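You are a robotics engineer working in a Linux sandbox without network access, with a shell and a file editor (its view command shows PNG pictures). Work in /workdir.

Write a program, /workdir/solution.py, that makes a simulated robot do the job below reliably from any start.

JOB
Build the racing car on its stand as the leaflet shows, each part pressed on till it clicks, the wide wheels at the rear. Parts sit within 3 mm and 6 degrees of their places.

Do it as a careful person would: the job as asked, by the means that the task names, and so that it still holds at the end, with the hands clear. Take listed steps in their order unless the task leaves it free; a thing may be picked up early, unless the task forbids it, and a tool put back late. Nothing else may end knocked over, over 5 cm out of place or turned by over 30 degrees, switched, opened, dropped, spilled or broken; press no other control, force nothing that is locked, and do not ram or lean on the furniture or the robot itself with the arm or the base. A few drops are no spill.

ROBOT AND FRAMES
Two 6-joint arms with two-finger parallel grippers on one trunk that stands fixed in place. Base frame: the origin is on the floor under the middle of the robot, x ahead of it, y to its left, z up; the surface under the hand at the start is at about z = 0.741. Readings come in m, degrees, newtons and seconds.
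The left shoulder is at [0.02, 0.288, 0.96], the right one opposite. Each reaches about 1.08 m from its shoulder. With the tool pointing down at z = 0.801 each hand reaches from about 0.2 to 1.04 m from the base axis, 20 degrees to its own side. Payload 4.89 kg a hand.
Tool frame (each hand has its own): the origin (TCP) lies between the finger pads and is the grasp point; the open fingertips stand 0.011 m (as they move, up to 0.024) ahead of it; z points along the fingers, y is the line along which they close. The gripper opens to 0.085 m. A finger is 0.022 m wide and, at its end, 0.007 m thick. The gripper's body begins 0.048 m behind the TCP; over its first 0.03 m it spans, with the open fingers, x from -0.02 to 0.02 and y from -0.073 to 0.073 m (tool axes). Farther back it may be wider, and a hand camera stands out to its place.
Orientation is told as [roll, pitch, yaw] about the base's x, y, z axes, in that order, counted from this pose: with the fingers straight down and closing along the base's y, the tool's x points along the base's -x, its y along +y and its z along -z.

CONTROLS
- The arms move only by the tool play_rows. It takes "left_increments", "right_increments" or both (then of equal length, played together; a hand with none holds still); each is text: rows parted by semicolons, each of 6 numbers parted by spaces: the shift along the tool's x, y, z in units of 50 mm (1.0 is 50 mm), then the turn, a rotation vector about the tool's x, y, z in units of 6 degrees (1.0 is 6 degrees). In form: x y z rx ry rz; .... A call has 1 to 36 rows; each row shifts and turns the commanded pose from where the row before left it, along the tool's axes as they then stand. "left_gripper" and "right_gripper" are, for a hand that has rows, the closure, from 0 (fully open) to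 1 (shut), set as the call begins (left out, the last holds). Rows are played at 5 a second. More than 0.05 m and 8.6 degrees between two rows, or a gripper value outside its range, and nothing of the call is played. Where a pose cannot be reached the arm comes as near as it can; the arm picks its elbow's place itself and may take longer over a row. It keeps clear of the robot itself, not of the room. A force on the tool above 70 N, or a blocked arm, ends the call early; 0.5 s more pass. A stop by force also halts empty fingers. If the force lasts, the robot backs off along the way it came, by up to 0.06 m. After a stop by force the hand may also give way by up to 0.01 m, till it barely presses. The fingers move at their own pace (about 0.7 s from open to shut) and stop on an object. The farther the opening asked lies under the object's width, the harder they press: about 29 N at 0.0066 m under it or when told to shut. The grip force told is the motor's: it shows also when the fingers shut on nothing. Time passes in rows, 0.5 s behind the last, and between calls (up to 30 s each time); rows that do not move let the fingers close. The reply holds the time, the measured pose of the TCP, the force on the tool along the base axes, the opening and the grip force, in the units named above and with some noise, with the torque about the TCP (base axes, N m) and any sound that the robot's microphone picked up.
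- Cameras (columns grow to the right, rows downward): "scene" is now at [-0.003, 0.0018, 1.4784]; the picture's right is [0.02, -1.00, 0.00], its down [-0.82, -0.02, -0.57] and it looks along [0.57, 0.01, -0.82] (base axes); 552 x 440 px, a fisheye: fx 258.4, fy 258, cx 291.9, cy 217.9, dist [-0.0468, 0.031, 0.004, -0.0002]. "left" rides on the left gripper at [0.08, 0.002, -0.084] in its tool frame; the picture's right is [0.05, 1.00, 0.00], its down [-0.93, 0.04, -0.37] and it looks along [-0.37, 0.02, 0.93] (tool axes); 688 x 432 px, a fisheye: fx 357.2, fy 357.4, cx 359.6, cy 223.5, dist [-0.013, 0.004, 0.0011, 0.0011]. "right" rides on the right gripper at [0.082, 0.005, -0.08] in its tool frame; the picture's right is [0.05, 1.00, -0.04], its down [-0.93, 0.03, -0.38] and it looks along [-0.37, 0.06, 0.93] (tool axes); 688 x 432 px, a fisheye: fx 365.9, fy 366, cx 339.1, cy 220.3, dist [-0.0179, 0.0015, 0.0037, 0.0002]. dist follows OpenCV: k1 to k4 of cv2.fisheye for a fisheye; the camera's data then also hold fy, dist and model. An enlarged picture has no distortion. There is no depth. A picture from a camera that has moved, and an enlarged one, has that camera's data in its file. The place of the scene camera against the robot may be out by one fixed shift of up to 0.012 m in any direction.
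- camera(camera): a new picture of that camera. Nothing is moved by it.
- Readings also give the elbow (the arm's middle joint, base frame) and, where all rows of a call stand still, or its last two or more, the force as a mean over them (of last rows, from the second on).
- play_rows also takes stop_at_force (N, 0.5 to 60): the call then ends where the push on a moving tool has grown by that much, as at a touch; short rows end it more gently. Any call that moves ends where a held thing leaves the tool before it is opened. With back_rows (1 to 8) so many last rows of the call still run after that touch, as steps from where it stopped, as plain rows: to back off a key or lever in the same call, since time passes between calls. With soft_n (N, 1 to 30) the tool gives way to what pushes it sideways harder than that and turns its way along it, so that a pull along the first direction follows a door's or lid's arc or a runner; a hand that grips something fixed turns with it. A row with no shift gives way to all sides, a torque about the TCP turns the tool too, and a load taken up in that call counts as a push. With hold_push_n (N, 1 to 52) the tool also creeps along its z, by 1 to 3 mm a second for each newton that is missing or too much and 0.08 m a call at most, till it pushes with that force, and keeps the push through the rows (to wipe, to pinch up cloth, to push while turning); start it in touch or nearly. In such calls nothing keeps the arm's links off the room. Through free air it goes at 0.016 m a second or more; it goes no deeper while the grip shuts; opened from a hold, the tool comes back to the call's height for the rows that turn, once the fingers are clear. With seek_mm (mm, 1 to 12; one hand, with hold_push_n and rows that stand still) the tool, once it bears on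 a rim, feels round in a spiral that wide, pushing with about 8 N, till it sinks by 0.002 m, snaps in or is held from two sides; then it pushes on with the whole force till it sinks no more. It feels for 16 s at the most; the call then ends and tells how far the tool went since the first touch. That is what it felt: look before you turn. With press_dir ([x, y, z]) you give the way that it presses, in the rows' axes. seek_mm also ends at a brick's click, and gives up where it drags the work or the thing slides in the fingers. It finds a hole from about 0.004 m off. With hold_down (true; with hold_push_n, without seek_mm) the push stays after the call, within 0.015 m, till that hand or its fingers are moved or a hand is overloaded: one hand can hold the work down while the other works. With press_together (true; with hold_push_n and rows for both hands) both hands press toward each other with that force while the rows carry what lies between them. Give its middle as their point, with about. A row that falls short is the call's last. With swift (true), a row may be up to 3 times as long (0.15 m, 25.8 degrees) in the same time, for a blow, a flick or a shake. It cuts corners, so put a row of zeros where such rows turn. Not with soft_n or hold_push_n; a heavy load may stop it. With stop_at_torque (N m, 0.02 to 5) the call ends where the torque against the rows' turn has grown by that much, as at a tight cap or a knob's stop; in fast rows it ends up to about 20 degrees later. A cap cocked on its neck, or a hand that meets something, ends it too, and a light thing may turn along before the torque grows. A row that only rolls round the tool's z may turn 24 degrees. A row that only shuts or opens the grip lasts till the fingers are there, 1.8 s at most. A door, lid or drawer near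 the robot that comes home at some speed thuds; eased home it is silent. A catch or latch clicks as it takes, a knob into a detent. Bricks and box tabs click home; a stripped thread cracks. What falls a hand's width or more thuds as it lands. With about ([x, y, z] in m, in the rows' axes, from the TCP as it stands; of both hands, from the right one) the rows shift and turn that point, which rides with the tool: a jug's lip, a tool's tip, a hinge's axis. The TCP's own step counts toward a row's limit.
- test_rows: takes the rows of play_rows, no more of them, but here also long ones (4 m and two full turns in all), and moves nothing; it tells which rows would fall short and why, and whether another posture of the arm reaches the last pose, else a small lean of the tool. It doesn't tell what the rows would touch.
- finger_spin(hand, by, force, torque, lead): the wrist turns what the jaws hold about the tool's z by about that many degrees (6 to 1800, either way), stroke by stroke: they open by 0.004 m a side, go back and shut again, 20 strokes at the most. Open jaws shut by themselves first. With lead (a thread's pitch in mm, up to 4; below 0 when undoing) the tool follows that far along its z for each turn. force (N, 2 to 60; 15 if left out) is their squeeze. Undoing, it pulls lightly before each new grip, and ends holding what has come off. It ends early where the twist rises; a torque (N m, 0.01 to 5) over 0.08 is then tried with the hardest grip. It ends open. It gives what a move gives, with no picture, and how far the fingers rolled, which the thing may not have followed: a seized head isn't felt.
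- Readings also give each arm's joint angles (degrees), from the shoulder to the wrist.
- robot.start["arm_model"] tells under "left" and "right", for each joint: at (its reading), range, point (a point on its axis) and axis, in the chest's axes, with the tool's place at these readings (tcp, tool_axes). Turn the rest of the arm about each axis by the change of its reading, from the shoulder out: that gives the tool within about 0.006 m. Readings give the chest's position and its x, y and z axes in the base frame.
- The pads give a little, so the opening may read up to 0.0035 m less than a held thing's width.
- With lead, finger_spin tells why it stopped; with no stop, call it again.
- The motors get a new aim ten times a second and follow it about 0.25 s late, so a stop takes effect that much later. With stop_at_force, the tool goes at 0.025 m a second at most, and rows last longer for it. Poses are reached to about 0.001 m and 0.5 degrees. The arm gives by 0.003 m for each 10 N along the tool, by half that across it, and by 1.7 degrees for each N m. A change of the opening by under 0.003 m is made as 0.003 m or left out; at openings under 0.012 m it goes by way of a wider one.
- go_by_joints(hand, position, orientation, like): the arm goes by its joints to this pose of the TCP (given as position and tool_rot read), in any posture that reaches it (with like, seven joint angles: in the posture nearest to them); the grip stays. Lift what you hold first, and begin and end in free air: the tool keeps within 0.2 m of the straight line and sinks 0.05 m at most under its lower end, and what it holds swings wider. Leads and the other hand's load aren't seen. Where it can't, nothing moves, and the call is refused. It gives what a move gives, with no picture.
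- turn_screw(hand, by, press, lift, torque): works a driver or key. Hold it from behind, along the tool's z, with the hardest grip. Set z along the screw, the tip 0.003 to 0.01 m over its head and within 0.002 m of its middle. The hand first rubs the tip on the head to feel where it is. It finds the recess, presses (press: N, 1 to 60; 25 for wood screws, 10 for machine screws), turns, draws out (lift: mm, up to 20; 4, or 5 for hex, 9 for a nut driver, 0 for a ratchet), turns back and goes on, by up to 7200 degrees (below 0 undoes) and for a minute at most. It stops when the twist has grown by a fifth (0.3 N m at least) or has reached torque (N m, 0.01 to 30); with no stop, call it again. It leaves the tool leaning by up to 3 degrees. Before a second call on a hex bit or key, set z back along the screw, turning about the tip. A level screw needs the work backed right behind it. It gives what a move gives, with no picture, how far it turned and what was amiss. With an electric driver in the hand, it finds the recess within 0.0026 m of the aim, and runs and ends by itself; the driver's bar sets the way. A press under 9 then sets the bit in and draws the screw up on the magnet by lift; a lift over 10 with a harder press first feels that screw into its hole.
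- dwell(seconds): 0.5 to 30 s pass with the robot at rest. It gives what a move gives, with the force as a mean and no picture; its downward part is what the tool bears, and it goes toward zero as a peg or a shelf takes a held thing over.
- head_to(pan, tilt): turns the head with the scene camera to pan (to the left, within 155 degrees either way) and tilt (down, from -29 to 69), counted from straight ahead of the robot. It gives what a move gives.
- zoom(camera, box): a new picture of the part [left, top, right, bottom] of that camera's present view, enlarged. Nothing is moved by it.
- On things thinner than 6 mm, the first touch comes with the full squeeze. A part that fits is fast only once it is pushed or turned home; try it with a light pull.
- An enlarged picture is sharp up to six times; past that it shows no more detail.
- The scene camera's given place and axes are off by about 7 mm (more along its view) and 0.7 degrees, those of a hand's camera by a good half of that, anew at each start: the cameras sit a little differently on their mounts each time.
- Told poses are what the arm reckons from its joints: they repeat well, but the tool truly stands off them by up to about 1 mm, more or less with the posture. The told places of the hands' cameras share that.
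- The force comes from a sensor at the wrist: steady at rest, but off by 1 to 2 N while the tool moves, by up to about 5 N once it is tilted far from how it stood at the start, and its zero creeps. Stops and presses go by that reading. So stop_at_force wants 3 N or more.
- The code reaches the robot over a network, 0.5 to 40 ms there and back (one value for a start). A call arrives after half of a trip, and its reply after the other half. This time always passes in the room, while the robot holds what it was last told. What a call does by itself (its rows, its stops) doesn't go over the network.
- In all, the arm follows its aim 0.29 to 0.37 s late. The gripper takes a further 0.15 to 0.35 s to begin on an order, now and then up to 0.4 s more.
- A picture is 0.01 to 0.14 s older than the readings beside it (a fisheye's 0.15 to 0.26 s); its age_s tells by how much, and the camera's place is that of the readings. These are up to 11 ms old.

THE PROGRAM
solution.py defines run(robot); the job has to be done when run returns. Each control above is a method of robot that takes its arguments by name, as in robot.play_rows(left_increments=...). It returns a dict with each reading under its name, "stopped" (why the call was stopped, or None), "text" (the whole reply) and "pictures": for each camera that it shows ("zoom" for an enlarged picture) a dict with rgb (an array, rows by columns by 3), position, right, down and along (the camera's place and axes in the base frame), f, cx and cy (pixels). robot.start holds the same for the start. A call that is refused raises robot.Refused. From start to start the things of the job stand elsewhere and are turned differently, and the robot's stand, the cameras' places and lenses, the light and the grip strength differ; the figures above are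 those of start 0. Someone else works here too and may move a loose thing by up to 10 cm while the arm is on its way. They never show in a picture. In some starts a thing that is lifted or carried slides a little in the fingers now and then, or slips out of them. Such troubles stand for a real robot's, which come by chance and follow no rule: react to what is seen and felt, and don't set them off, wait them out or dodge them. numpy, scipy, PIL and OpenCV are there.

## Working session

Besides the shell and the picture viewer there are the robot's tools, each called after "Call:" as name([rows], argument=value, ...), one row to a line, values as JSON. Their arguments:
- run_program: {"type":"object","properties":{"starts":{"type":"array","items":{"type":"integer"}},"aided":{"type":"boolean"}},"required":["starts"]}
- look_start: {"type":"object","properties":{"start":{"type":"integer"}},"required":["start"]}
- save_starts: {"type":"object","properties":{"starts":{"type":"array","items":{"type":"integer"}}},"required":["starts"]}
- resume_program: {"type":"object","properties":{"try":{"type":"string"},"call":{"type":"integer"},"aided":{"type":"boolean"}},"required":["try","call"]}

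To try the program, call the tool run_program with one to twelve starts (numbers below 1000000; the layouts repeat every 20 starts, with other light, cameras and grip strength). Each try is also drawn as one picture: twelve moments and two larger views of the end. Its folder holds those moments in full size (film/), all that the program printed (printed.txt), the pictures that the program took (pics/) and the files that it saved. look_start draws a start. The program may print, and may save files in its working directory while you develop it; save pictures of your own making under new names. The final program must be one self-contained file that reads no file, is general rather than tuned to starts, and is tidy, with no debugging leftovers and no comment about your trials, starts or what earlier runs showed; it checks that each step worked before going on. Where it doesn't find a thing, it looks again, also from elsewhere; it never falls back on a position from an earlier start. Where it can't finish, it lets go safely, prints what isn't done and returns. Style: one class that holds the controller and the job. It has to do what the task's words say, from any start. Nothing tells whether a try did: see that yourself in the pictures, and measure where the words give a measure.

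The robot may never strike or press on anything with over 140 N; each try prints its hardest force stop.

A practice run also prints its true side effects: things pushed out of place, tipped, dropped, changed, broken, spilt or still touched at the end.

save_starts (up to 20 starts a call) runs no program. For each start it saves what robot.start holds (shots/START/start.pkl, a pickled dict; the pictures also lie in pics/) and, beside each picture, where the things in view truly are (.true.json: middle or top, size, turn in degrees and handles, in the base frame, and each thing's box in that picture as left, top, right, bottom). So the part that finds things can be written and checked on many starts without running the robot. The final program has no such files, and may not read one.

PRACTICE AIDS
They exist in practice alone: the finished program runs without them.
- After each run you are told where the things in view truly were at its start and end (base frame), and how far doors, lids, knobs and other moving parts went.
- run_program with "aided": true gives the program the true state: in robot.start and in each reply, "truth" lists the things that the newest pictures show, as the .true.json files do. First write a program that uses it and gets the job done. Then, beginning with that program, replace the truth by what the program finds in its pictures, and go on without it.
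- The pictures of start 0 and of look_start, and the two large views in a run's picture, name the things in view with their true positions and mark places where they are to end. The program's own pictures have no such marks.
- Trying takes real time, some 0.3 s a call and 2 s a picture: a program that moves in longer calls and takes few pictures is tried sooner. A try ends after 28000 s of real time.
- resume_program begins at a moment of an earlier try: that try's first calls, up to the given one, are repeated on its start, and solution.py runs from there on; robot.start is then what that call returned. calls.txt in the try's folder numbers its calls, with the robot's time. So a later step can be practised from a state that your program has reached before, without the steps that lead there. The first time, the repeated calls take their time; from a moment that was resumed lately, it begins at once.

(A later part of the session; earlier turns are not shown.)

```bash
cd /workdir && cat src/g_job.py | head -330
```

```text
    # ------------------------------------------------------------ planning

    def cost_at(self, hand, pose, openings, cloud, other=None):
        """What it costs to have the hand there, with its fingers at each of the openings."""
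        cost = self.effort(hand, pose, other)
        if np.isfinite(cost):
            room = min(self.room(pose, opening, cloud) for opening in openings)
            cost += tightness(room) if room > 1 else np.inf
        return cost

    def plan(self, part, start, goals, ignored, extra=lambda *_: 0):
        """The easiest way to take a part to one of the goals, which differ in place and yaw only."""
        @lru_cache(maxsize=None)
        def reaching(hand, flip, k):
            poses = np.array(goals) @ grips.poses[k] @ FLIPS[flip]
            each = ways + [self.effort(hand, pose) for pose in poses]
            more = extra(hand, poses[0], grips.widths[k]) if np.isfinite(each.min()) else 0
            return each + more, ways + more

        @lru_cache(maxsize=None)
        def placing(hand, flip, first, k):
            (bounds, more), width, best = reaching(hand, flip, first), grips.widths[k], (np.inf, 0)
            for j in bounds.argsort():
                if bounds[j] + 0.5 < best[0]:
                    pose = goals[j] @ grips.poses[k] @ FLIPS[flip]
                    best = min(best, (more[j] + self.cost_at(hand, pose, [width, width + 6], there), j))
            return best

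        grips = part.grips = part.grips or grips_of(part)
        there = self.cloud(part, *ignored)
        here = np.vstack([there, carry(start, part.model.coarse)])
        ways = norm((np.array(goals) - start)[:, :3, 3], axis=1) / 100
        at_goal, choices = grips.costs + strain(grips, goals[0], self.heights), []
        for pose in start @ part.twins:
            costs = at_goal + strain(grips, pose, self.heights)
            choices += [(costs, pose, rows[cheapest(costs[rows], 30)], rows[at_goal[rows].argmin()])
                        for rows in grips.families if np.isfinite(costs[rows].min())]
        choices.sort(key=lambda choice: choice[0][choice[2][0]])
        move, least = None, np.inf
        for (costs, pose, rows, first), hand, flip in product(choices, SIDE, (0, 1)):
            if costs[rows[0]] + 1 >= least:
                break
            bound = 0.5 + self.effort(hand, pose @ grips.poses[first] @ FLIPS[flip])
            for k in rows:
                if (costs[k] + bound >= least
                        or costs[k] + bound + reaching(hand, flip, first)[0].min() >= least):
                    break
                grip, width = grips.poses[k] @ FLIPS[flip], grips.widths[k]
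                cost, opening = min((costs[k] + self.cost_at(hand, pose @ grip, [wider], here), wider)
                                    for wider in (width + 14, width + 8))
                more, j = placing(hand, flip, first, k) if cost < least else (0, 0)
                if cost + more < least:
                    least = cost + more
                    move = Record(part=part, hand=hand, grip=grip, width=width, opening=opening,
                                  start=pose, goal=goals[j], mounts=False, cost=least)
        return move

    def backing(self, wheel, car, hand, pose, cloud):
        """The cost and pose of the other hand as it backs the axle's far end against this one."""
        end = wheel.seat[:3, 3] * [1, -1, 1]
        outer = HUB_FACE * self.scale
        if any(part.mounted and norm(part.seat[:3, 3] - end) < 1 for part in self.parts):
            outer = 2 * abs(end[1]) - outer
        way = (car @ wheel.seat)[:3, 2]
        cloud = np.vstack([cloud, carry(pose, gripper(60).coarse)])
        least, best = np.inf, None
        for pusher in pushers(carry(car, end * [1, 0, 1]) - outer * way, way):
            cost = 2 * slant(pusher) ** 2
            if cost + 0.5 < least:
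                cost += self.cost_at(OTHER[hand], frame(-6 * way) @ pusher, [0], cloud, pose)
                if cost < least:
                    least, best = cost, pusher
        return least, best

    def plan_pushing(self, part, car, cloud):
        """For each hand that it takes, where shut fingers push a part home, and which way."""
        seat = car @ part.seat
        spot, side = (0 * Z, Z) if part.round else (PUSH_AT, seat[:3, 1])
        top = part.model.cloud[norm((part.model.cloud - spot)[:, :2], axis=1) < 9, 2].max()
        pushes, least, way = None, np.inf, -seat[:3, 2]
        for pose, hand in product(pushers(carry(seat, spot + top * Z), way, side), SIDE):
            cost = 4 * slant(pose) ** 2 + self.cost_at(hand, frame(-8 * way) @ pose, [0], cloud)
            choice = {hand: (pose, way)}
            if part.round:
                more, other = np.inf, None
                if cost + 1.5 < least:
                    more, other = self.backing(part, car, hand, pose, cloud)
                cost, choice[OTHER[hand]] = cost + more, (other, -way)
            if cost < least:
                pushes, least = choice, cost
        return pushes

    def seat_is_free(self, part, *ignored):
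        seat = self.car.pose @ part.seat
        loose = self.cloud(part, self.car, *ignored)[len(self.bumps):]
        return all(gap(part.model, seat @ frame(height * Z), loose) > 3 for height in (0, 15))

    def plan_mounting(self, part, ignored, start=None):
        def extra(hand, pose, width):
            if (slant(pose) > (50 if part.round else 32) * DEG
                    or not posture(hand, frame(30 * Z) @ pose).fine):
                return np.inf
            if not part.round:
                return 25 * slant(pose) ** 2
            return (self.cost_at(hand, frame(15 * seat[:3, 2]) @ pose, [width], cloud)
                    + self.backing(part, self.car.pose, hand, pose, cloud)[0])

        if not self.seat_is_free(part, *ignored):
            return None
        seat, cloud = self.car.pose @ part.seat, self.cloud(part, *ignored)
        move = self.plan(part, part.pose if start is None else start, [seat], ignored, extra)
        if move:
            move.mounts = True
        return move

    def free_places(self, part, needed):
        """Bare places on the board, well within reach and out of the way, to put a part down."""
        points = grid(self.board.pose, self.board.half - part.model.radius - 15, 15).reshape(-1, 3)
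        taken = np.vstack([self.cloud(part), *(carry(n.pose, n.model.coarse) for n in needed)])
        taken = KDTree(taken[self.heights(taken) < 90, :2])
        room = taken.query(points[:, :2])[0] - part.model.radius
        reach = norm(points - shoulder(nearer_hand(middle(part))), axis=1)
        from_car = norm(points - middle(self.car), axis=1)
        cost = (norm(points - middle(part), axis=1) + 3 * np.maximum(reach - 780, 0)
                + 4 * np.maximum(250 - from_car, 0) + 10 * np.maximum(40 - room, 0)
                + np.where(room > 8, 0, np.inf))
        places = []
        while len(places) < 3 and np.isfinite(cost.min()):
            places.append(points[cost.argmin()])
            cost[norm(points - places[-1], axis=1) < 80] = np.inf
        return places

    def plan_put_down(self, part, ignored, needed=()):
        """A way to put a part down in the clear, so that it can be mounted or set upright next."""
        def leads_on(goal, count):
            if needed or count > 1:
                return True
            if count:
                return self.plan(part, goal, goals[0], [])
            return self.plan_mounting(part, self.parts, goal)

        part.grips = part.grips or grips_of(part)
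        counts, places = turnovers(part), self.free_places(part, needed)
        goals = [[frame(place) @ turn(angle * DEG * Z) @ lie
                  for place in places for angle in range(0, 360, 45)] for lie in part.lies]
        for index in counts.argsort(kind='stable'):
            choices = goals[index]
            while choices and (move := self.plan(part, part.pose, choices, ignored)):
                if leads_on(move.goal, counts[index]):
                    return move
                choices = [goal for goal in choices if goal is not move.goal]
        return None

    def plan_shifting(self, car, ignored):
        """A way to set the car down nearby, where the hands can work on all that is left."""
        def cost(pose):
            x, y, _ = pose[:3, 3]
            return change(pose) + 3 * max(x - 740, 0) + 2 * max(abs(y) - 120, 0)

        def change(pose):
            return norm(step_of(inv(car.pose) @ pose) * [1, 1, 1, 90, 90, 90])

        cloud, fixed = self.cloud(car, *ignored), self.cloud(car, *self.parts)
        places = grid(self.board.pose, self.board.half - 50, 15).reshape(-1, 3)
        poses = [frame(place, car.pose[:3, :3]) @ turn(angle * DEG * Z)
                 for place in places for angle in range(-90, 91, 15)]
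        foot = car.model.coarse[car.model.coarse[:, 2] < 5]
        for pose in sorted(poses, key=cost)[:1500]:
            if (change(pose) > 25 and self.heights(carry(pose, 1.2 * foot)).max() < 8
                    and gap(car.model, pose, cloud) > 8):
                around = np.vstack([fixed, carry(pose, car.model.coarse)])
                if all(part.mounted or self.plan_pushing(part, pose, around) for part in self.parts):
                    return self.plan(car, car.pose, [pose], ignored)
        return None

    def next_move(self, part):
        """The move that mounts a part, or else the one that has to come first."""
        attempts = [(self.plan_put_down, part)]
        if (part.pose @ part.twins)[:, 2, :3].dot(part.lies[0][2, :3]).max() > np.cos(50 * DEG):
            attempts.insert(0, (self.plan_mounting, part))
        if not (self.plan_pushing(part, self.car.pose, self.cloud(*self.parts))
                and self.plan_mounting(part, self.parts, self.car.pose @ part.seat)):
            attempts.insert(0, (self.plan_shifting, self.car))
        for planner, thing in attempts:
            move = planner(thing, []) or self.make_room(planner, thing)
            if move:
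                return move
        raise RuntimeError('there is no way to take it')

    def make_room(self, planner, thing):
        """The move that takes away the loose part that most hinders a plan."""
        others = self.things(thing, self.car, *self.leaflet)
        wish = others and planner(thing, others)
        if not wish:
            return None
        hand, placed = gripper(round(wish.opening)), wish.goal @ wish.grip
        needed = [body(hand, wish.start @ wish.grip), body(hand, placed), body(thing.model, wish.goal)]
        if wish.mounts and thing.round:
            _, pusher = self.backing(thing, self.car.pose, wish.hand, placed, self.cloud(*self.parts))
            needed += [body(n.model, frame(15 * wish.goal[:3, 2]) @ n.pose) for n in needed[1:]]
            needed += [] if pusher is None else [body(gripper(0), pusher)]
        nearest = min(others, key=lambda other: min(
            gap(n.model, n.pose, carry(other.pose, other.model.coarse), 100) for n in needed))
        return self.plan_put_down(nearest, [], needed)

    # ------------------------------------------------------------ handling

    def pick(self, move):
        """Takes the part, after a last look from just over it."""
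        hand, part, back = move.hand, move.part, frame(-way_out(move) * Z)
        self.go(hand, move.start @ move.grip @ back, move.opening)
        view = self.look(hand, middle(part), part.model.radius + 15)
        seen = body(part.model, move.start, freedom(3, 0.1, 0.3, 5))
        fit([view], [seen], FINE, self.things(part))
        if seen.match < 0.3:
            raise RuntimeError('it is no longer where it lay')
        part.pose, goal = seen.pose, seen.pose @ move.grip
        self.settle(hand, goal @ back, 1.2)
        self.settle(hand, goal, point=fingertip(move.width) * Z)
        self.open_to(hand, move.width - 10, wait=2)
        move.grip = inv(part.pose) @ self.tool(hand)
        if abs(self.width(hand) - move.width + 1) > 4.5:
            self.let_go(move)
            raise RuntimeError('the fingers did not close on it as meant')
        self.held[hand] = move
        self.shift(hand, 14 * Z, 5, rest=1)
        self.check_hold(hand)

    def let_go(self, move):
        """Opens the fingers a little and draws them off the part."""
        move.part.pose, self.held[move.hand] = self.tool(move.hand) @ inv(move.grip), None
        self.open_to(move.hand, max(move.width, self.width(move.hand)) + 6, wait=1)
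        self.shift(move.hand, -way_out(move) * self.tool(move.hand)[:3, 2], 6, rest=1)

    def put_down(self, move):
        self.go(move.hand, frame(16 * Z) @ move.goal @ move.grip)
        self.sight(move, middle(body(move.part.model, move.goal)))
        self.settle(move.hand, frame(15 * Z) @ move.goal @ move.grip, 2)
        self.shift(move.hand, -22 * Z, 0.8, rest=2, stop_at_force=4)
        self.check_hold(move.hand)
        self.let_go(move)

    def sight(self, move, target):
        """Measures how the part sits in the fingers, where it may have slid; gives the picture.

        One picture hardly tells size from distance, so the part may seem to grow a little.
        """
        tool = self.tool(move.hand)
        pose, model = tool @ inv(move.grip), move.part.model
        view = self.look(move.hand, (carry(pose, model.middle) + target) / 2, 70)
        view.screens.pop()
        level = unit(np.cross(tool[:3, 1], Z))
        axes = np.c_[level, tool[:3, 1], np.cross(level, tool[:3, 1])]
        trials = [body(model, pose, freedom(0.3, tilt=1), bonus=0.06)]
        trials += [body(model, frame(slide * axes[:, 2]) @ pose, np.r_[SLIDING, 0], axes, bonus=0)
                   for slide in (0, -4, -9, 4)]
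        for trial in trials:
            trial.spread[6] = 0.3 / model.radius
            fit([view], [trial], FINE, self.things())
        held = max(trials, key=lambda trial: trial.match + trial.bonus)
        held.pose = frame(middle(held), unit(held.pose[:3, :3])) @ frame(-model.middle)
        move.askew = False
        if held.length > 2 * model.radius:
            move.grip, move.askew = inv(held.pose) @ tool, held.match < 0.28
        view.screens.append(body(model, tool @ inv(move.grip)))
        return view

    def hovering(self, move):
        """The hand's pose as it holds the part lined up with its seat."""
        return self.car.pose @ move.part.seat @ frame(HOVER * Z) @ move.grip

    def come_over(self, move):
        """Brings the part high over the car, and makes sure from there where the car stands."""
        hand, seat = move.hand, move.part.seat[:3, 3]
        for least in (0.4, 0.3):
            for lift, inward in [(90, 1), (90, 0.5), (90, 0), (60, 0), (28, 0)]:
                aside = -inward * seat[1] * self.car.pose[:3, 1]
                pose = frame(lift * Z + aside) @ self.hovering(move)
                if np.isfinite(self.effort(hand, pose)):
                    break
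            self.go(hand, pose)
            view = self.look(hand, carry(self.car.pose, seat * [0.5, 0, 1]), 120)
            if self.check_car([view], least):
                return
            self.locate_car(hand)
            if not np.isfinite(self.effort(hand, self.hovering(move))):
                raise RuntimeError('its seat is out of reach with this grip')
        raise RuntimeError('the car was lost from sight')

    def line_up(self, move):
        """Holds the part just off its seat, by pictures of both. False if the car moved away."""
        def car_in_sight():
            view = self.sight(move, (self.car.pose @ part.seat)[:3, 3])
            if move.askew:
                raise RuntimeError('it sits askew in the fingers')
            return self.check_car([view])

        hand, part = move.hand, move.part
        self.come_over(move)
        if not self.seat_is_free(part) or self.room(self.hovering(move), move.width, self.cloud()) < 0:
            raise RuntimeError('something is in the way to its seat')
        self.travel(hand, frame(25 * Z) @ self.hovering(move))
        if not car_in_sight():
            return False
        self.settle(hand, frame(25 * Z) @ self.hovering(move), 1)
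        self.settle(hand, self.hovering(move), 1)
        if part.round:
            cost, pose = self.backing(part, self.car.pose, hand, self.hovering(move), self.cloud())
            if not np.isfinite(cost):
                raise RuntimeError('the other hand cannot back the axle')
            if not self.bear_on(OTHER[hand], pose, (self.car.pose @ part.seat)[:3, 2], 1):
                return False
        if not car_in_sight():
            return False
        tip = carry(inv(move.grip), part.model.cloud[:, 2].min() * Z)
        self.settle(hand, self.hovering(move), point=tip)
        return True

    def bear_on(self, hand, pose, way, distance):
        """Brings shut fingers to that distance from where they are to push on the car.

        The hand goes by its own picture of the car. False if the car has moved away.
        """
        car = self.car.pose
        self.travel(hand, frame(25 * Z - 12 * way) @ pose, 0)
        if not self.check_car([self.look(hand, pose[:3, 3] + 30 * way, 90)]):
            return False
        pose, self.car.pose = self.car.pose @ inv(car) @ pose, car
        self.settle(hand, frame(-(distance + 6) * way) @ pose, 1.2)
```

```bash
cd /workdir && cat src/g_job.py | tail -n +331
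```

```text
        self.settle(hand, frame(-distance * way) @ pose)
        return True

    def feel(self, move, offsets):
        """Tries places round the aim, and tells whether the part sank into its seat at one.

        A part that has slid in the fingers touches early, so the depths are also compared.
        """
        hand, seat, start = move.hand, self.car.pose @ move.part.seat, self.tool(move.hand)
        way, depths, queue = -seat[:3, 2], {}, list(range(len(offsets)))
        self.clicked = False
        while queue:
            k = queue.pop(0)
            self.settle(hand, frame(seat[:3, :2] @ offsets[k]) @ start)
            touched = self.shift(hand, (HOVER + 8) * way, 0.8, rest=2,
                                 stop_at_force=6 if move.part.round else 8)
            self.check_hold(hand)
            depths[k] = (self.tool(hand) - start)[:3, 3] @ way
            enough = min(HOVER - 4.5, min(depths.values()) + (6 if move.part.round else 3.8))
            if self.clicked or touched and depths[k] > enough:
                return True
            self.shift(hand, -max(depths[k], 3) * way, 2, rest=2)
            if not touched:
                return False
            queue = [j for j in depths if depths[j] > enough][:1] + queue
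        return False

    def mount(self, move):
        """Sets the held part on its pegs, or its pin in the hub, and presses it home."""
        hand, part = move.hand, move.part
        if not any(self.line_up(move) and self.feel(move, FEELING[:count]) for count in (9, 17, 9)):
            raise RuntimeError('it did not find its seat')
        seat, way = self.car.pose @ part.seat, self.thrust(part)
        self.press({hand: way, OTHER[hand]: -way} if part.round else {hand: way})
        if part.round:
            self.shift(OTHER[hand], 6 * way, 3, rest=1)
        self.let_go(move)
        part.pose = seat @ frame(1.3 * Z)
        if self.clicked:
            self.attach(part)

    def thrust(self, part):
        """The way in which to press a part so that the car doesn't tip."""
        if part.round:
            return -(self.car.pose @ part.seat)[:3, 2]
        top = carry(part.seat, PUSH_AT + part.model.cloud[:, 2].max() * Z)
        foot = np.clip(top[0], *np.multiply(FOOTING, self.scale)) * X
        return self.car.pose[:3, :3] @ unit(foot - top)

    def push_home(self, part):
        """Presses a part that already rests in its seat, with shut fingers."""
        flush = proudness(part, self.car.pose) < 0.6
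        pushes = self.plan_pushing(part, self.car.pose, self.cloud(part))
        if not pushes:
            raise RuntimeError('the fingers cannot get at it')
        hand, (_, way) = next(iter(pushes.items()))
        for each in SIDE:
            self.park(each)
        if not all(self.bear_on(each, *pushes[each], 8 if each == hand else 1) for each in pushes):
            raise RuntimeError('the car has moved')
        self.clicked, thrust = False, self.thrust(part)
        self.shift(hand, 22 * way, 0.8, rest=2, stop_at_force=6)
        firm = self.press({each: thrust if each == hand else -thrust for each in pushes})
        for each, (_, way) in pushes.items():
            self.shift(each, -8 * way, 3, rest=1)
        part.firm_pushes += firm and flush
        if not self.clicked and part.firm_pushes < 2:
            raise RuntimeError('it did not click')
        self.attach(part)

    def press(self, ways):
        """Pushes each hand along its way, ever harder, till it clicks; then eases off.

        Tells whether the hardest push was borne without anything giving way.
        """
        def step(shifts):
            paths = {hand: line(self.tool(hand), shifts[hand], 2) for hand in ways}
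            return self.play(paths, rest=2)

        zeros = {hand: self.force(hand) for hand in ways}
        starts = {hand: self.tool(hand)[:3, 3] for hand in ways}
        aims, shifts, borne = dict(starts), {}, True
        for force in [*range(12, 61, 6), 60]:
            sunk = sum((self.tool(hand)[:3, 3] - starts[hand]) @ way for hand, way in ways.items())
            if self.clicked or sunk > 3.5:
                borne = False
                break
            for hand, way in ways.items():
                missing = self.force(hand) - zeros[hand] + force * way
                along = self.tool(hand)[:3, 2] if len(ways) == 1 else way
                shifts[hand] = 0.14 * missing + 0.23 * (missing @ along) * along
                aims[hand] = aims[hand] + shifts[hand]
            if step(shifts):
                return not self.clicked
        step({hand: self.tool(hand)[:3, 3] - aims[hand] for hand in ways})
        return borne

    def attach(self, part, mounted=True):
        """Makes a part that has clicked a piece of the car's model, or takes it out again."""
        part.mounted, pieces = mounted, list(self.car.pieces)
        for each in self.parts:
            seat = frame(each.seat[:3, 3] / self.scale, each.seat[:3, :3])
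            pieces += [solid(p.paint, carry(seat, p.points), p.rounding, p.seen)
                       for p in each.pieces if each.mounted]
        self.car.model, self.car.grips = shape(pieces, self.scale), None

    def put_back(self, move):
        """Puts a held part down as it lay: at its old place if that is clear, else nearby."""
        part, cloud = move.part, self.cloud()
        part.pose = move.start
        lying = carry(move.start, part.model.cloud)
        foot = np.r_[middle(part)[:2], lying[:, 2].min()]
        for place in [foot, *self.free_places(part, [])]:
            move.goal = frame(place - foot) @ move.start
            cost = self.cost_at(move.hand, frame(3 * Z) @ move.goal @ move.grip, [move.width + 6], cloud)
            if np.isfinite(cost) and gap(part.model, move.goal, cloud[len(self.bumps):]) > 3:
                break
        self.put_down(move)

    def free_hands(self):
        """Draws the hands back from whatever went wrong and puts down what they hold."""
        for hand in sorted(SIDE, key=lambda hand: self.held[hand] is not None):
            move, tool = self.held[hand], self.tool(hand)
            if move:
                self.put_back(move)
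            elif self.board and self.room(tool, self.width(hand), self.cloud()) < 14:
                self.shift(hand, -35 * tool[:3, 2], 6, rest=1)

    # ------------------------------------------------------------ the steps

    def get_ready(self):
        for hand in SIDE:
            self.park(hand)
        self.find_board()
        for hand in SIDE:
            self.calibrate(hand)
        self.car = part_of('chassis', self.scale)
        for spread in (1.0, 0.85, 1.15):
            with suppress(RuntimeError):
                return self.survey(spread)
        raise RuntimeError('the chassis was not found')

    def advance(self, part):
        """Takes the next step toward having a part on the car."""
        self.locate(part)
        if np.isfinite(proudness(part, self.car.pose)):
            self.push_home(part)
            return
        move = self.next_move(part)
        self.pick(move)
        if move.mounts:
            self.mount(move)
        else:
            self.put_down(move)
            if move.part is self.car:
                self.locate_car(move.hand)

    def choose_nearer(self, part):
        """Of two like parts, takes the one that lies nearer to the seat."""
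        for other in self.things(part, self.car, *self.leaflet):
            if other.name == part.name and part.pose is not None:
                seat = (self.car.pose @ part.seat)[:3, 3]
                if norm(middle(other) - seat) < norm(middle(part) - seat):
                    part.pose, other.pose = other.pose, part.pose

    def build_in(self, part):
        """Works on a part till it has clicked, starting afresh when something goes wrong."""
        self.choose_nearer(part)
        troubles, troubled = 0, False
        for _ in range(14):
            try:
                if troubled:
                    self.free_hands()
                    if troubles % 2 == 0:
                        self.survey()
                troubled = False
                self.advance(part)
            except (RuntimeError, self.robot.Refused) as error:
                troubles, troubled = troubles + 1, True
                print(f'{part.name}: {error}')
            if part.mounted:
                return
        raise RuntimeError(f'the {part.name} could not be put on')

    def gone_from_car(self):
        """The parts that pictures of the finished car don't show in their seats."""
        centre = middle(self.car)
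        views = self.look_round(nearer_hand(centre), centre, 330, 170)
        if not self.check_car(views, 0.4):
            self.find_car(views, self.around(centre))
        seated = [body(part.model, self.car.pose @ part.seat, freedom(0.5, tilt=1))
                  for part in self.parts]
        chassis_ = body(shape(self.car.pieces, self.scale), self.car.pose)
        fit(views, seated, FINE[1:-1], [chassis_], slack=0.15)
        return [part for part, seen in zip(self.parts, seated)
                if seen.length > 150 and seen.match < 0.25]

    def withdraw(self):
        """Leaves the hands empty and clear of the work."""
        with suppress(RuntimeError, self.robot.Refused):
            self.free_hands()
        for hand in SIDE:
            with suppress(RuntimeError, self.robot.Refused):
                if self.held[hand]:
                    self.shift(hand, -self.heights(self.tool(hand)[:3, 3]) * Z, 2, stop_at_force=6)
                    self.let_go(self.held[hand])
                self.park(hand)

    def run(self):
        try:
            self.get_ready()
            for part in self.parts:
                self.build_in(part)
            gone = self.gone_from_car()
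            for part in gone:
                self.attach(part, False)
                part.pose = self.car.pose @ part.seat
            for part in gone:
                self.build_in(part)
            print('The car is built.')
        except (RuntimeError, self.robot.Refused) as error:
            left = [part.name for part in self.parts if not part.mounted]
            print(f'Stopped because {error}. Not done:',
                  ', '.join(left) or ('the last check' if self.parts else 'the whole car'))
        finally:
            self.withdraw()


def run(robot):
    CarBuilder(robot).run()
```

```bash
cd /workdir && cat src/f_seeing.py; cat dev/build.sh dev/debug.py dev/ed.py
```

```text
    # ------------------------------------------------------------ looking

    def look(self, hand, target, radius):
        """An enlarged picture of a ball round the target."""
        lens, tool = self.lenses[hand], self.tool(hand)
        seen = carry(inv(tool @ self.mounts[hand] @ self.corrections[hand]), target)
        pixel = [lens['cx'], lens['cy']] + lens['f'] * np.arccos(unit(seen)[2]) * unit(seen[:2])
        size = np.array(np.shape(lens['rgb'])[1::-1])
        half = min(lens['f'] * np.arctan(radius / norm(seen)), size[1] / 2)
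        pixel = np.clip(pixel, half, size - half)
        reply = self.robot.zoom(camera=hand, box=[int(v) for v in (*pixel - half, *pixel + half)])
        view = view_of(reply['pictures']['zoom'], self.corrections[hand])
        view.screens = [body(gripper(round(self.width(hand)), camera=False), tool)]
        if hand in self.ground_hues:
            prepare(view, norm(seen), *self.ground_hues[hand])
        if held := self.held[hand]:
            view.screens.append(body(held.part.model, tool @ inv(held.grip)))
        return view

    def viewpoint(self, hand, target, way, distance):
        """A safe pose from which the hand's camera sees the target about along that way."""
        cloud, outward = self.cloud(), unit((target - shoulder(hand)) * [1, 1, 0])
        changes = product(np.arange(0, 1.7, 0.1), (0, -20, 20), (1, 1.2, 1.5))
        for lean, swing, farther in sorted(changes, key=lambda c: c[0] + abs(c[1]) / 150 + c[2]):
            sight = unit(way + lean * outward)
            side = carry(turn(swing * DEG * Z), np.cross(Z, way))
            side = unit(side - sight * (side @ sight))
            pose = (frame(target - farther * distance * sight, np.c_[np.cross(side, sight), side, sight])
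                    @ turn(14 * DEG * Y) @ frame(-self.mounts[hand][:3, 3]))
            if np.isfinite(self.effort(hand, pose)) and self.room(pose, OPEN, cloud) > 24:
                return pose
        raise RuntimeError('there is no place to look from')

    def look_round(self, hand, target, distance, radius):
        """Pictures of the target from three sides."""
        dx, dy, _ = target - shoulder(hand)
        views = []
        for angle in np.arctan2(dy, dx) + np.array([-110, 0, 110]) * DEG:
            pose = self.viewpoint(hand, target, unit(0.6 * heading(angle) - Z), distance)
            self.go(hand, pose, None if self.held[hand] else OPEN)
            views.append(self.look(hand, target, radius))
        return views

    def find_board(self):
        """Finds the board roughly with the scene camera."""
        lens, points = self.lenses['scene'], grid(frame([720, 0, 750]), (450, 850), 5)
        box_ = [int(lens[axis] + half) for half in (-175, 175) for axis in ('cx', 'cy')]
        for pan, tilt in [(0, 45), (-12, 40), (12, 50)]:
            self.robot.head_to(pan=pan, tilt=tilt)
            self.state = self.robot.dwell(seconds=0.6)
            view = view_of(self.robot.zoom(camera='scene', box=box_)['pictures']['zoom'])
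            self.board = board_outline(points, hues(rectified(view, points)[0])[..., 0])
            if self.board:
                return
        raise RuntimeError('the board was not found')

    def calibrate(self, hand):
        """Finds how the hand's camera sits by looking at the fingers."""
        for place in [(-220, 250, 250), (-150, 150, 280), (-260, 330, 230)]:
            place = carry(self.board.pose, np.multiply(place, [1, SIDE[hand], 1]))
            self.go(hand, frame(np.maximum(place, [480, -np.inf, 0]), TOOL_DOWN), OPEN)
            view = self.look(hand, carry(self.tool(hand), 5 * Z), 67.5)
            view.screens = []
            correction, match = mount_error(view, self.tool(hand))
            if match > 0.6:
                self.corrections[hand] = correction
                return
        raise RuntimeError(f'the {hand} camera does not show the fingers')

    def sweep(self, hand, spread):
        """Overlapping pictures of that hand's half of the board."""
        def cell(across_, along):
            return carry(self.board.pose, spread * np.array([across_, SIDE[hand] * along, 0]))

        views = []
        for across_, along in [(-148, 390), (128, 390), (128, 130), (-148, 130)]:
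            way = unit((0.28 + across_ / 1700) * self.board.pose[:3, 0] - Z)
            self.go(hand, self.viewpoint(hand, cell(across_, along), way, 450), OPEN)
            views += [self.look(hand, cell(across_, a), 175 * spread) for a in (along, 520 - along)]
        if hand not in self.ground_hues:
            self.ground_hues[hand] = ground_hues(views, self.board)
            for view in views:
                prepare(view, 470, *self.ground_hues[hand])
        return views

    def survey(self, spread=1.0):
        """Looks over the whole workplace and finds the car and every loose part."""
        views = [view for hand in SIDE for view in self.sweep(hand, spread)]
        first = not self.parts
        if first:
            self.board = measured_board(views, self.board) or self.board
            self.leaflet = leaflet_behind(views, self.board)
        self.find_car(views, grid(self.board.pose @ frame(12 * Z), self.board.half, 4))
        if first:
            self.measure_car()
        points = grid(self.board.pose @ frame(12 * Z), self.board.half + 130 * spread, 4)
        self.find_parts(views, points)
        if first:
            self.bumps = bumps_on(views, self.board)
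        return views, points

    def around(self, centre):
        return grid(frame([*centre[:2], self.board.pose[2, 3] + 12]), (150, 150), 4)

    def find_car(self, views, points):
        for view, thing in product(views, self.leaflet):
            silence(view, thing)
        best = Record(merit=0.25, pose=None)
        for spot in likely_spots(views, self.car.model, points, 10):
            found = search(views, self.car, self.board, [spot], self.leaflet, (5, 3, 2, 1.2, 0.8),
                           0.0 if self.parts else 0.04)
            best = found if found.merit > best.merit else best
            if best.merit > 0.7:
                break
        if best.pose is None:
            raise RuntimeError('the car was not found')
        self.stand_car(best.pose)

    def stand_car(self, pose):
        """Takes a fitted pose for the car, which stands level, and any growth as the kit's scale."""
        growth = norm(pose[:3, 0])
        if abs(growth - 1) > 1e-5:
            self.scale *= growth
            self.car = part_of('chassis', self.scale)
        level = turn(np.arctan2(pose[1, 0], pose[0, 0]) * Z)
        self.car.pose = frame(carry(pose, 36 * Z / growth) - 36 * Z) @ level
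        if self.parts:
            self.car.pose[2, 3] = self.board.pose[2, 3]

    def measure_car(self):
        """Takes the kit's scale and the board's height from close pictures of the chassis."""
        centre = middle(self.car)
        views = self.look_round(nearer_hand(centre), centre, 330, 160)
        thing = body(self.car.model, self.car.pose, freedom(4, swing=3, growth=0.02))
        fit(views, [thing], FINE, slack=0.1)
        self.stand_car(thing.pose)
        self.board.pose[2, 3] = self.car.pose[2, 3]
        self.parts = [part_of(name, self.scale, place) for name, place in LEAFLET]

    def check_car(self, views, least=0.3):
        """Takes the car's exact pose from views that show enough of it. False if it has moved."""
        car = body(self.car.model, self.car.pose, freedom(3, 0.3, swing=3))
        fit(views, [car], (5, *FINE), self.things(self.car))
        if car.length > 200 and car.match > least:
            self.car.pose = car.pose
        return car.length < 200 or car.match > least

    def locate_car(self, hand=None):
        """Finds the car again after it may have moved."""
        centre = middle(self.car)
        hand = hand or nearer_hand(centre)
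        tool = self.tool(hand)
        self.travel(hand, frame(max(0, centre[2] + 150 - tool[2, 3]) * Z) @ tool)
        self.find_car(self.look_round(hand, centre, 400, 240), self.around(centre))

    def forget(self, part):
        if part.pose is not None:
            part.last_seen, part.pose = middle(part), None
            part.last_seen[2] = self.board.pose[2, 3] + 25

    def find_parts(self, views, points):
        """Gives each loose part a pose. The clearest and largest finds are taken first."""
        def accept(part, found):
            rivals = self.things(self.car, *self.leaflet) + part.mistakes
            if not any(overlap(found, rival) for rival in rivals):
                part.pose = found.pose
                for view in views:
                    silence(view, found)

        def best_find(part, count):
            spots = [spot for spot in likely_spots(views, part.model, points, count)
                     if all(norm(spot - middle(mistake)) > 15 for mistake in part.mistakes)]
            return search(views, part, self.board, spots, self.things())

        for view in views:
            silence(view, self.car)
        loose = [part for part in self.parts if not part.mounted]
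        former = [(part, best_fit(views, part, [part.pose], self.things(part), (2, 1.2, 0.8), 0))
                  for part in loose
                  if part.pose is not None and len(showing(views, middle(part), -20)) > 1]
        for part, _ in former:
            self.forget(part)
        for part, found in former:
            if found.merit > 0.4:
                accept(part, found)
        for least, smallest, count in [(0.55, 29, 3), (0.5, 18, 8), (0.55, 0, 8), (0.4, 0, 24),
                                       (0.22, 0, 24)]:
            finds = [(part, best_find(part, count)) for part in loose if part.pose is None
                     and (part.round or part.model.radius > smallest * self.scale)]
            for part, found in sorted(finds, key=lambda find: -find[1].merit - 0.2 * find[0].round):
                if found.merit > least:
                    accept(part, found)

    def inspect(self, part, least=0.42):
        """Looks at a part closely, and tells whether it is there."""
        if part.pose is None:
            return False
        centre = middle(part)
        views = self.look_round(nearer_hand(centre), centre, 240, part.model.radius + 30)
        if not self.check_car(views, 0.25):
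            self.locate_car()
        others = self.things(part)
        found = max(best_fit(views, part, flipped(part), others, FINE, 0),
                    search(views, part, self.board, [centre], others, FINE),
                    key=lambda result: result.merit)
        if found.merit < least:
            pose = found.pose if found.merit > 0.3 else part.pose
            part.mistakes.append(body(part.model, pose, merit=found.merit))
            self.forget(part)
            return False
        part.pose, part.mistakes = at_rest(part, found.pose), []
        if not part.round or abs(part.pose[2, 2]) > 0.3:
            outline = carry(part.pose, part.model.coarse)[:, :2]
            self.bumps = self.bumps[cdist(self.bumps[:, :2], outline).min(1) > 3]
        return True

    def hunt(self, part, views, points):
        """Inspects the likeliest finds in these views, and tells whether the part was one."""
        for _ in range(3):
            self.find_parts(views, points)
            if part.pose is None or self.inspect(part):
                break
        return part.pose is not None

    def locate(self, part):
        """Makes sure where a part lies, and looks for it ever farther afield if need be."""
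        if self.inspect(part):
            return
        if (spot := part.last_seen) is not None:
            if norm((spot - (self.car.pose @ part.seat)[:3, 3])[:2]) < 120:
                self.locate_car()
                part.pose = self.car.pose @ part.seat
                if self.inspect(part):
                    return
            views = self.look_round(nearer_hand(spot), spot, 400, 170)
            if self.hunt(part, views, self.around(spot)):
                return
        if any(self.hunt(part, *self.survey(spread)) for spread in (1.0, 1.25)):
            return
        if part.mistakes:
            part.pose = max(part.mistakes, key=lambda mistake: mistake.merit).pose
        if not self.inspect(part, 0.3):
            raise RuntimeError('it was not found')
#!/bin/bash
# build.sh final | build.sh [RESUME path] [ONLY names,] [extra file]
cd /workdir
if [ "$1" = final ]; then cat src/[a-z]_*.py > solution.py
else (cat src/[a-z]_*.py dev/debug.py $3; echo "RESUME='$1'; ONLY=[n for n in '$2'.split(',') if n]; TROUBLES=${T:-3}") > solution.py; fi
python3 -m py_compile solution.py && wc -l solution.py


import pickle, time, traceback, os
np.set_printoptions(suppress=True,linewidth=200,precision=2)
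def six(T): return (step_of(T)*[1,1,1,57.3,57.3,57.3]).round(2)+0
def overlay(v,things,size=400,others=(),crop=True,gamma=.7):
    im=(255*(v.rgb[:,:,::-1]/255.)**gamma).astype(np.uint8)
    U=[project(v,carry(inv(v.pose)@t.pose,visible_edges(v,t,[*things,*others])[0])) for t in things]
    u=project(v,carry(inv(v.pose)@things[0].pose,things[0].model.cloud))
    lo,hi=(u.min(0),u.max(0)) if crop else (np.zeros(2),v.size*1.)
    k=size/((hi-lo).max()*(1.4 if crop else 1)); A=np.c_[-np.eye(2)*k,size/2+k*(lo+hi)/2]
    im=cv2.warpAffine(im,A,(size,size),flags=cv2.INTER_LINEAR)
    for u,c in zip(U,[(0,255,0),(255,0,255),(0,255,255)]*9):
        for p in u@A[:,:2].T+A[:,2]: cv2.circle(im,tuple(int(x) for x in np.round(p*16)),10,c,-1,cv2.LINE_AA,4)
    return im
class Spy:
    def __init__(s,r): s.r=r; s.start=r.start; s.Refused=r.Refused; s.n=0; s.truth={}; s.log=open('log.txt','w'); s.shots=0; s.peak=s.feels=s.troubles=0
    def __getattr__(s,k):
        def f(**a):
            o=getattr(s.r,k)(**a); s.n+=1
            if k in('zoom','camera'): s.shots+=1; s.truth=o.get('truth') or []; print(s.n,k,a,file=s.log)
            else:
                hs=[h for h in SIDE if h+'_increments' in a]; s.peak=max([s.peak]+[norm(o[h+'_ft_force']) for h in hs]); s.feels+=any(a[h+'_increments'].count(';')>18 for h in hs)
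                print(s.n,k[:4],'t%.0f'%o.get('time',0),*['%s=%s'%(q[:6],v.count(';')+1 if 'incr' in q else np.round(v,2).tolist()) for q,v in a.items()],*['%s p%s r%s F%s T%s w%.1f g%.0f'%(h[0],np.array(o[h+'_position'])*1000,np.array(o[h+'_tool_rot']),np.array(o[h+'_ft_force']),np.array(o[h+'_torque']),o[h+'_gripper_width']*1000,o[h+'_gripper_force']) for h in hs],(o.get('stopped') or '').replace('the force on the tool changed by as much as was asked','force').split('; the commanded')[0],[l for l in o['text'].split('\n') if not l.startswith(('left','right','time','chest','head','stopped'))] or '',file=s.log,flush=True)
            return o
        return f
class Dev(CarBuilder):
    def __init__(s,r):
        if RESUME: s.robot=r; s.state=r.start
        else: super().__init__(r)
    def say(s,*a): print('#%d'%s.robot.n,*a,file=s.out,flush=True); print('##',*a,file=s.robot.log,flush=True)
    def snap(s):
        for p in [s.car,*s.parts]: p.model.sketches.clear()
        pickle.dump({k:v for k,v in vars(s).items() if k not in('robot','out')},open('snap%d.pkl'%s.robot.n,'wb')); s.say('snap t%.0f cpu%.0f'%(s.state['time'],time.process_time()))
    def save(s,name,ims): cv2.imwrite('v%04d_%s.jpg'%(s.robot.n,name.replace(' ','')),np.hstack(ims))
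    def err(s,p,pose=None):
        T=[t for t in s.robot.truth if all(w in t['name'] for w in p.name.split())]
        return min((np.array(t['centre'])*1000-carry(p.pose if pose is None else pose,p.model.middle) for t in T),key=norm).round(1) if T else ''
    def survey(s,*a):
        r=super().survey(*a); s.say('survey scale %.4f'%s.scale,'car',six(s.car.pose)[[0,1,2,5]],'bumps',len(s.bumps),'missing',[p.name for p in s.parts if p.pose is None and not p.mounted]); return r
    def look_round(s,*a):
        s.robot.last=super().look_round(*a); return s.robot.last
    def inspect(s,p,*a):
        if p.pose is None: return False
        old=p.pose; r=super().inspect(p,*a); s.say('inspect',p.name,*((middle(p).round(),'up',p.pose[2,:3].round(2)+0,'moved %.1f %.0f'%(norm(middle(p)-carry(old,p.model.middle)),norm(turn_of(inv(old)@p.pose))/DEG),s.err(p)) if p.pose is not None else ('NOT THERE',carry(old,p.model.middle).round())),'m%.2f'%max(MERITS[-3:]))
        s.save('in_'+p.name,[overlay(v,[body(p.model,old if p.pose is None else p.pose)],300) for v in s.robot.last]); return r
    def pick(s,m):
        s.say('pick',m.part.name,m.hand,'w%.1f+%.0f'%(m.width,m.opening-m.width),'tip',carry(m.grip,fingertip(m.width)*Z).round(1)+0,'z',m.grip[:3,2].round(2)+0,'x',m.grip[:3,0].round(1)+0,'slant %.0f %.0f'%(slant(m.start@m.grip)/DEG,slant(m.goal@m.grip)/DEG))
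        super().pick(m); s.say('  held w%.1f'%s.width(m.hand),'fix',six(inv(m.start)@m.part.pose),'match %.2f'%MATCH[-1])
    def sight(s,m,*a):
        g=m.grip; v=super().sight(m,*a); s.say('  sight',six(inv(g)@m.grip),'m',np.array(MATCH[-5:]))
        s.save('si_'+m.part.name,[overlay(v,[v.screens[-1],s.car],600,crop=False)] if 0 else [overlay(Record(**{**vars(v),'screens':v.screens[:1]}),[v.screens[-1]]+[s.car]*(m.part is not s.car),600,crop=False)]); return v
    def check_car(s,V,*a):
        c=s.car.pose; r=super().check_car(V,*a)
        if FITS[-1][1][0].length<20: return r
        s.say('  car',six(inv(c)@s.car.pose)[[0,1,2,5]],'m%.2f len%.0f'%(MATCH[-1],FITS[-1][1][0].length)); return r
    def press(s,ways):
        for h in ways:
            m=s.held[h]
            if m: s.say('  touch at',six(inv(s.car.pose@m.part.seat)@s.tool(h)@inv(m.grip)),'tries',s.robot.feels)
        s.robot.peak=0; n=s.robot.n; h=next(iter(ways)); p=s.tool(h); r=super().press(ways); s.say('  press',s.clicked,'peak %.0f'%s.robot.peak,'steps',s.robot.n-n-1,'sunk %.1f'%((s.tool(h)-p)[:3,3]@ways[h]),'after',s.force(h)); return r
    def line_up(s,*a):
        r=super().line_up(*a); s.robot.feels=0; r or s.say("LOST"); return r
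    def feel(s,*a):
        r=super().feel(*a); r or s.say("NOFEEL"); return r
    def locate_car(s,*a):
        c=s.car.pose; super().locate_car(*a); s.say("CARMOVE",six(inv(c)@s.car.pose)[[0,1,5]].round())
    def gone_from_car(s):
        r=super().gone_from_car(); s.say("final",[p.name for p in r],np.array(MATCH[-13:]),[round(t.length) for t in FITS[-1][1]]); return r
    def advance(s,p):
        try: super().advance(p)
        except RuntimeError as e:
            s.say('TROUBLE',*['%s:%d'%(f.name,f.lineno) for f in traceback.extract_tb(e.__traceback__)][2:],e); s.robot.troubles+=1
            s.snap()
            if s.robot.troubles>=TROUBLES: raise ValueError('enough')
            raise
    def attach(s,p,*a):
        super().attach(p,*a); s.say('MOUNTED',p.name); s.snap()
    def refresh(s):
        for p,(n,place) in zip(s.parts,LEAFLET): vars(p).update({k:v for k,v in vars(part_of(n,s.scale,place)).items() if k not in('pose','mounted')})
        s.car.last_seen=s.car.grips=None
    def get_ready(s):
        if RESUME: vars(s).update(pickle.load(open(RESUME,'rb'))); s.robot.n=int(RESUME.split('snap')[1][:-4]); s.state=s.robot.start; s.refresh()
        else: super().get_ready(); s.snap()
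    def build_in(s,p):
        if not p.mounted and (not ONLY or p.name in ONLY): super().build_in(p)
MERITS=[]; MATCH=[]; FITS=[]
_best_fit=best_fit; _fit=fit
def best_fit(*a):
    r=_best_fit(*a); MERITS.append(r.merit); return r
def fit(views,things,*a,**k):
    _fit(views,things,*a,**k); MATCH.extend(t.match for t in things); FITS[:]=[(views,things)]
def run(robot):
    d=Dev(Spy(robot)); d.out=open('out.txt','w')
    try: d.run()
    except Exception as e: d.say(*['%s:%d'%(f.name,f.lineno) for f in traceback.extract_tb(e.__traceback__)][2:],repr(e)); print('exception')
def sub(f,a,b):
    f='/workdir/'+f; s=open(f).read(); assert s.count(a)==1,(f,a[:60],s.count(a)); open(f,'w').write(s.replace(a,b))
def put(f,name,text):
    """replace def `name` (function or method) by text"""
    import re
    f='/workdir/'+f; L=open(f).read().split('\n'); idx=[i for i,l in enumerate(L) if re.match(r'( {4})?def %s\('%name,l)]
    ind=len(text.lstrip('\n'))-len(text.lstrip()) if text.strip() else None
    idx=[i for i in idx if ind is None or len(L[i])-len(L[i].lstrip())==ind]; assert len(idx)==1,(name,idx)
    i=idx[0]; ind=len(L[i])-len(L[i].lstrip()); j=i+1
    while j<len(L) and (not L[j].strip() or len(L[j])-len(L[j].lstrip())>ind): j+=1
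    if text.strip():
        while not L[j-1].strip(): j-=1
    open(f,'w').write('\n'.join(L[:i]+(text.strip('\n').split('\n') if text.strip() else [])+L[j:]))
```

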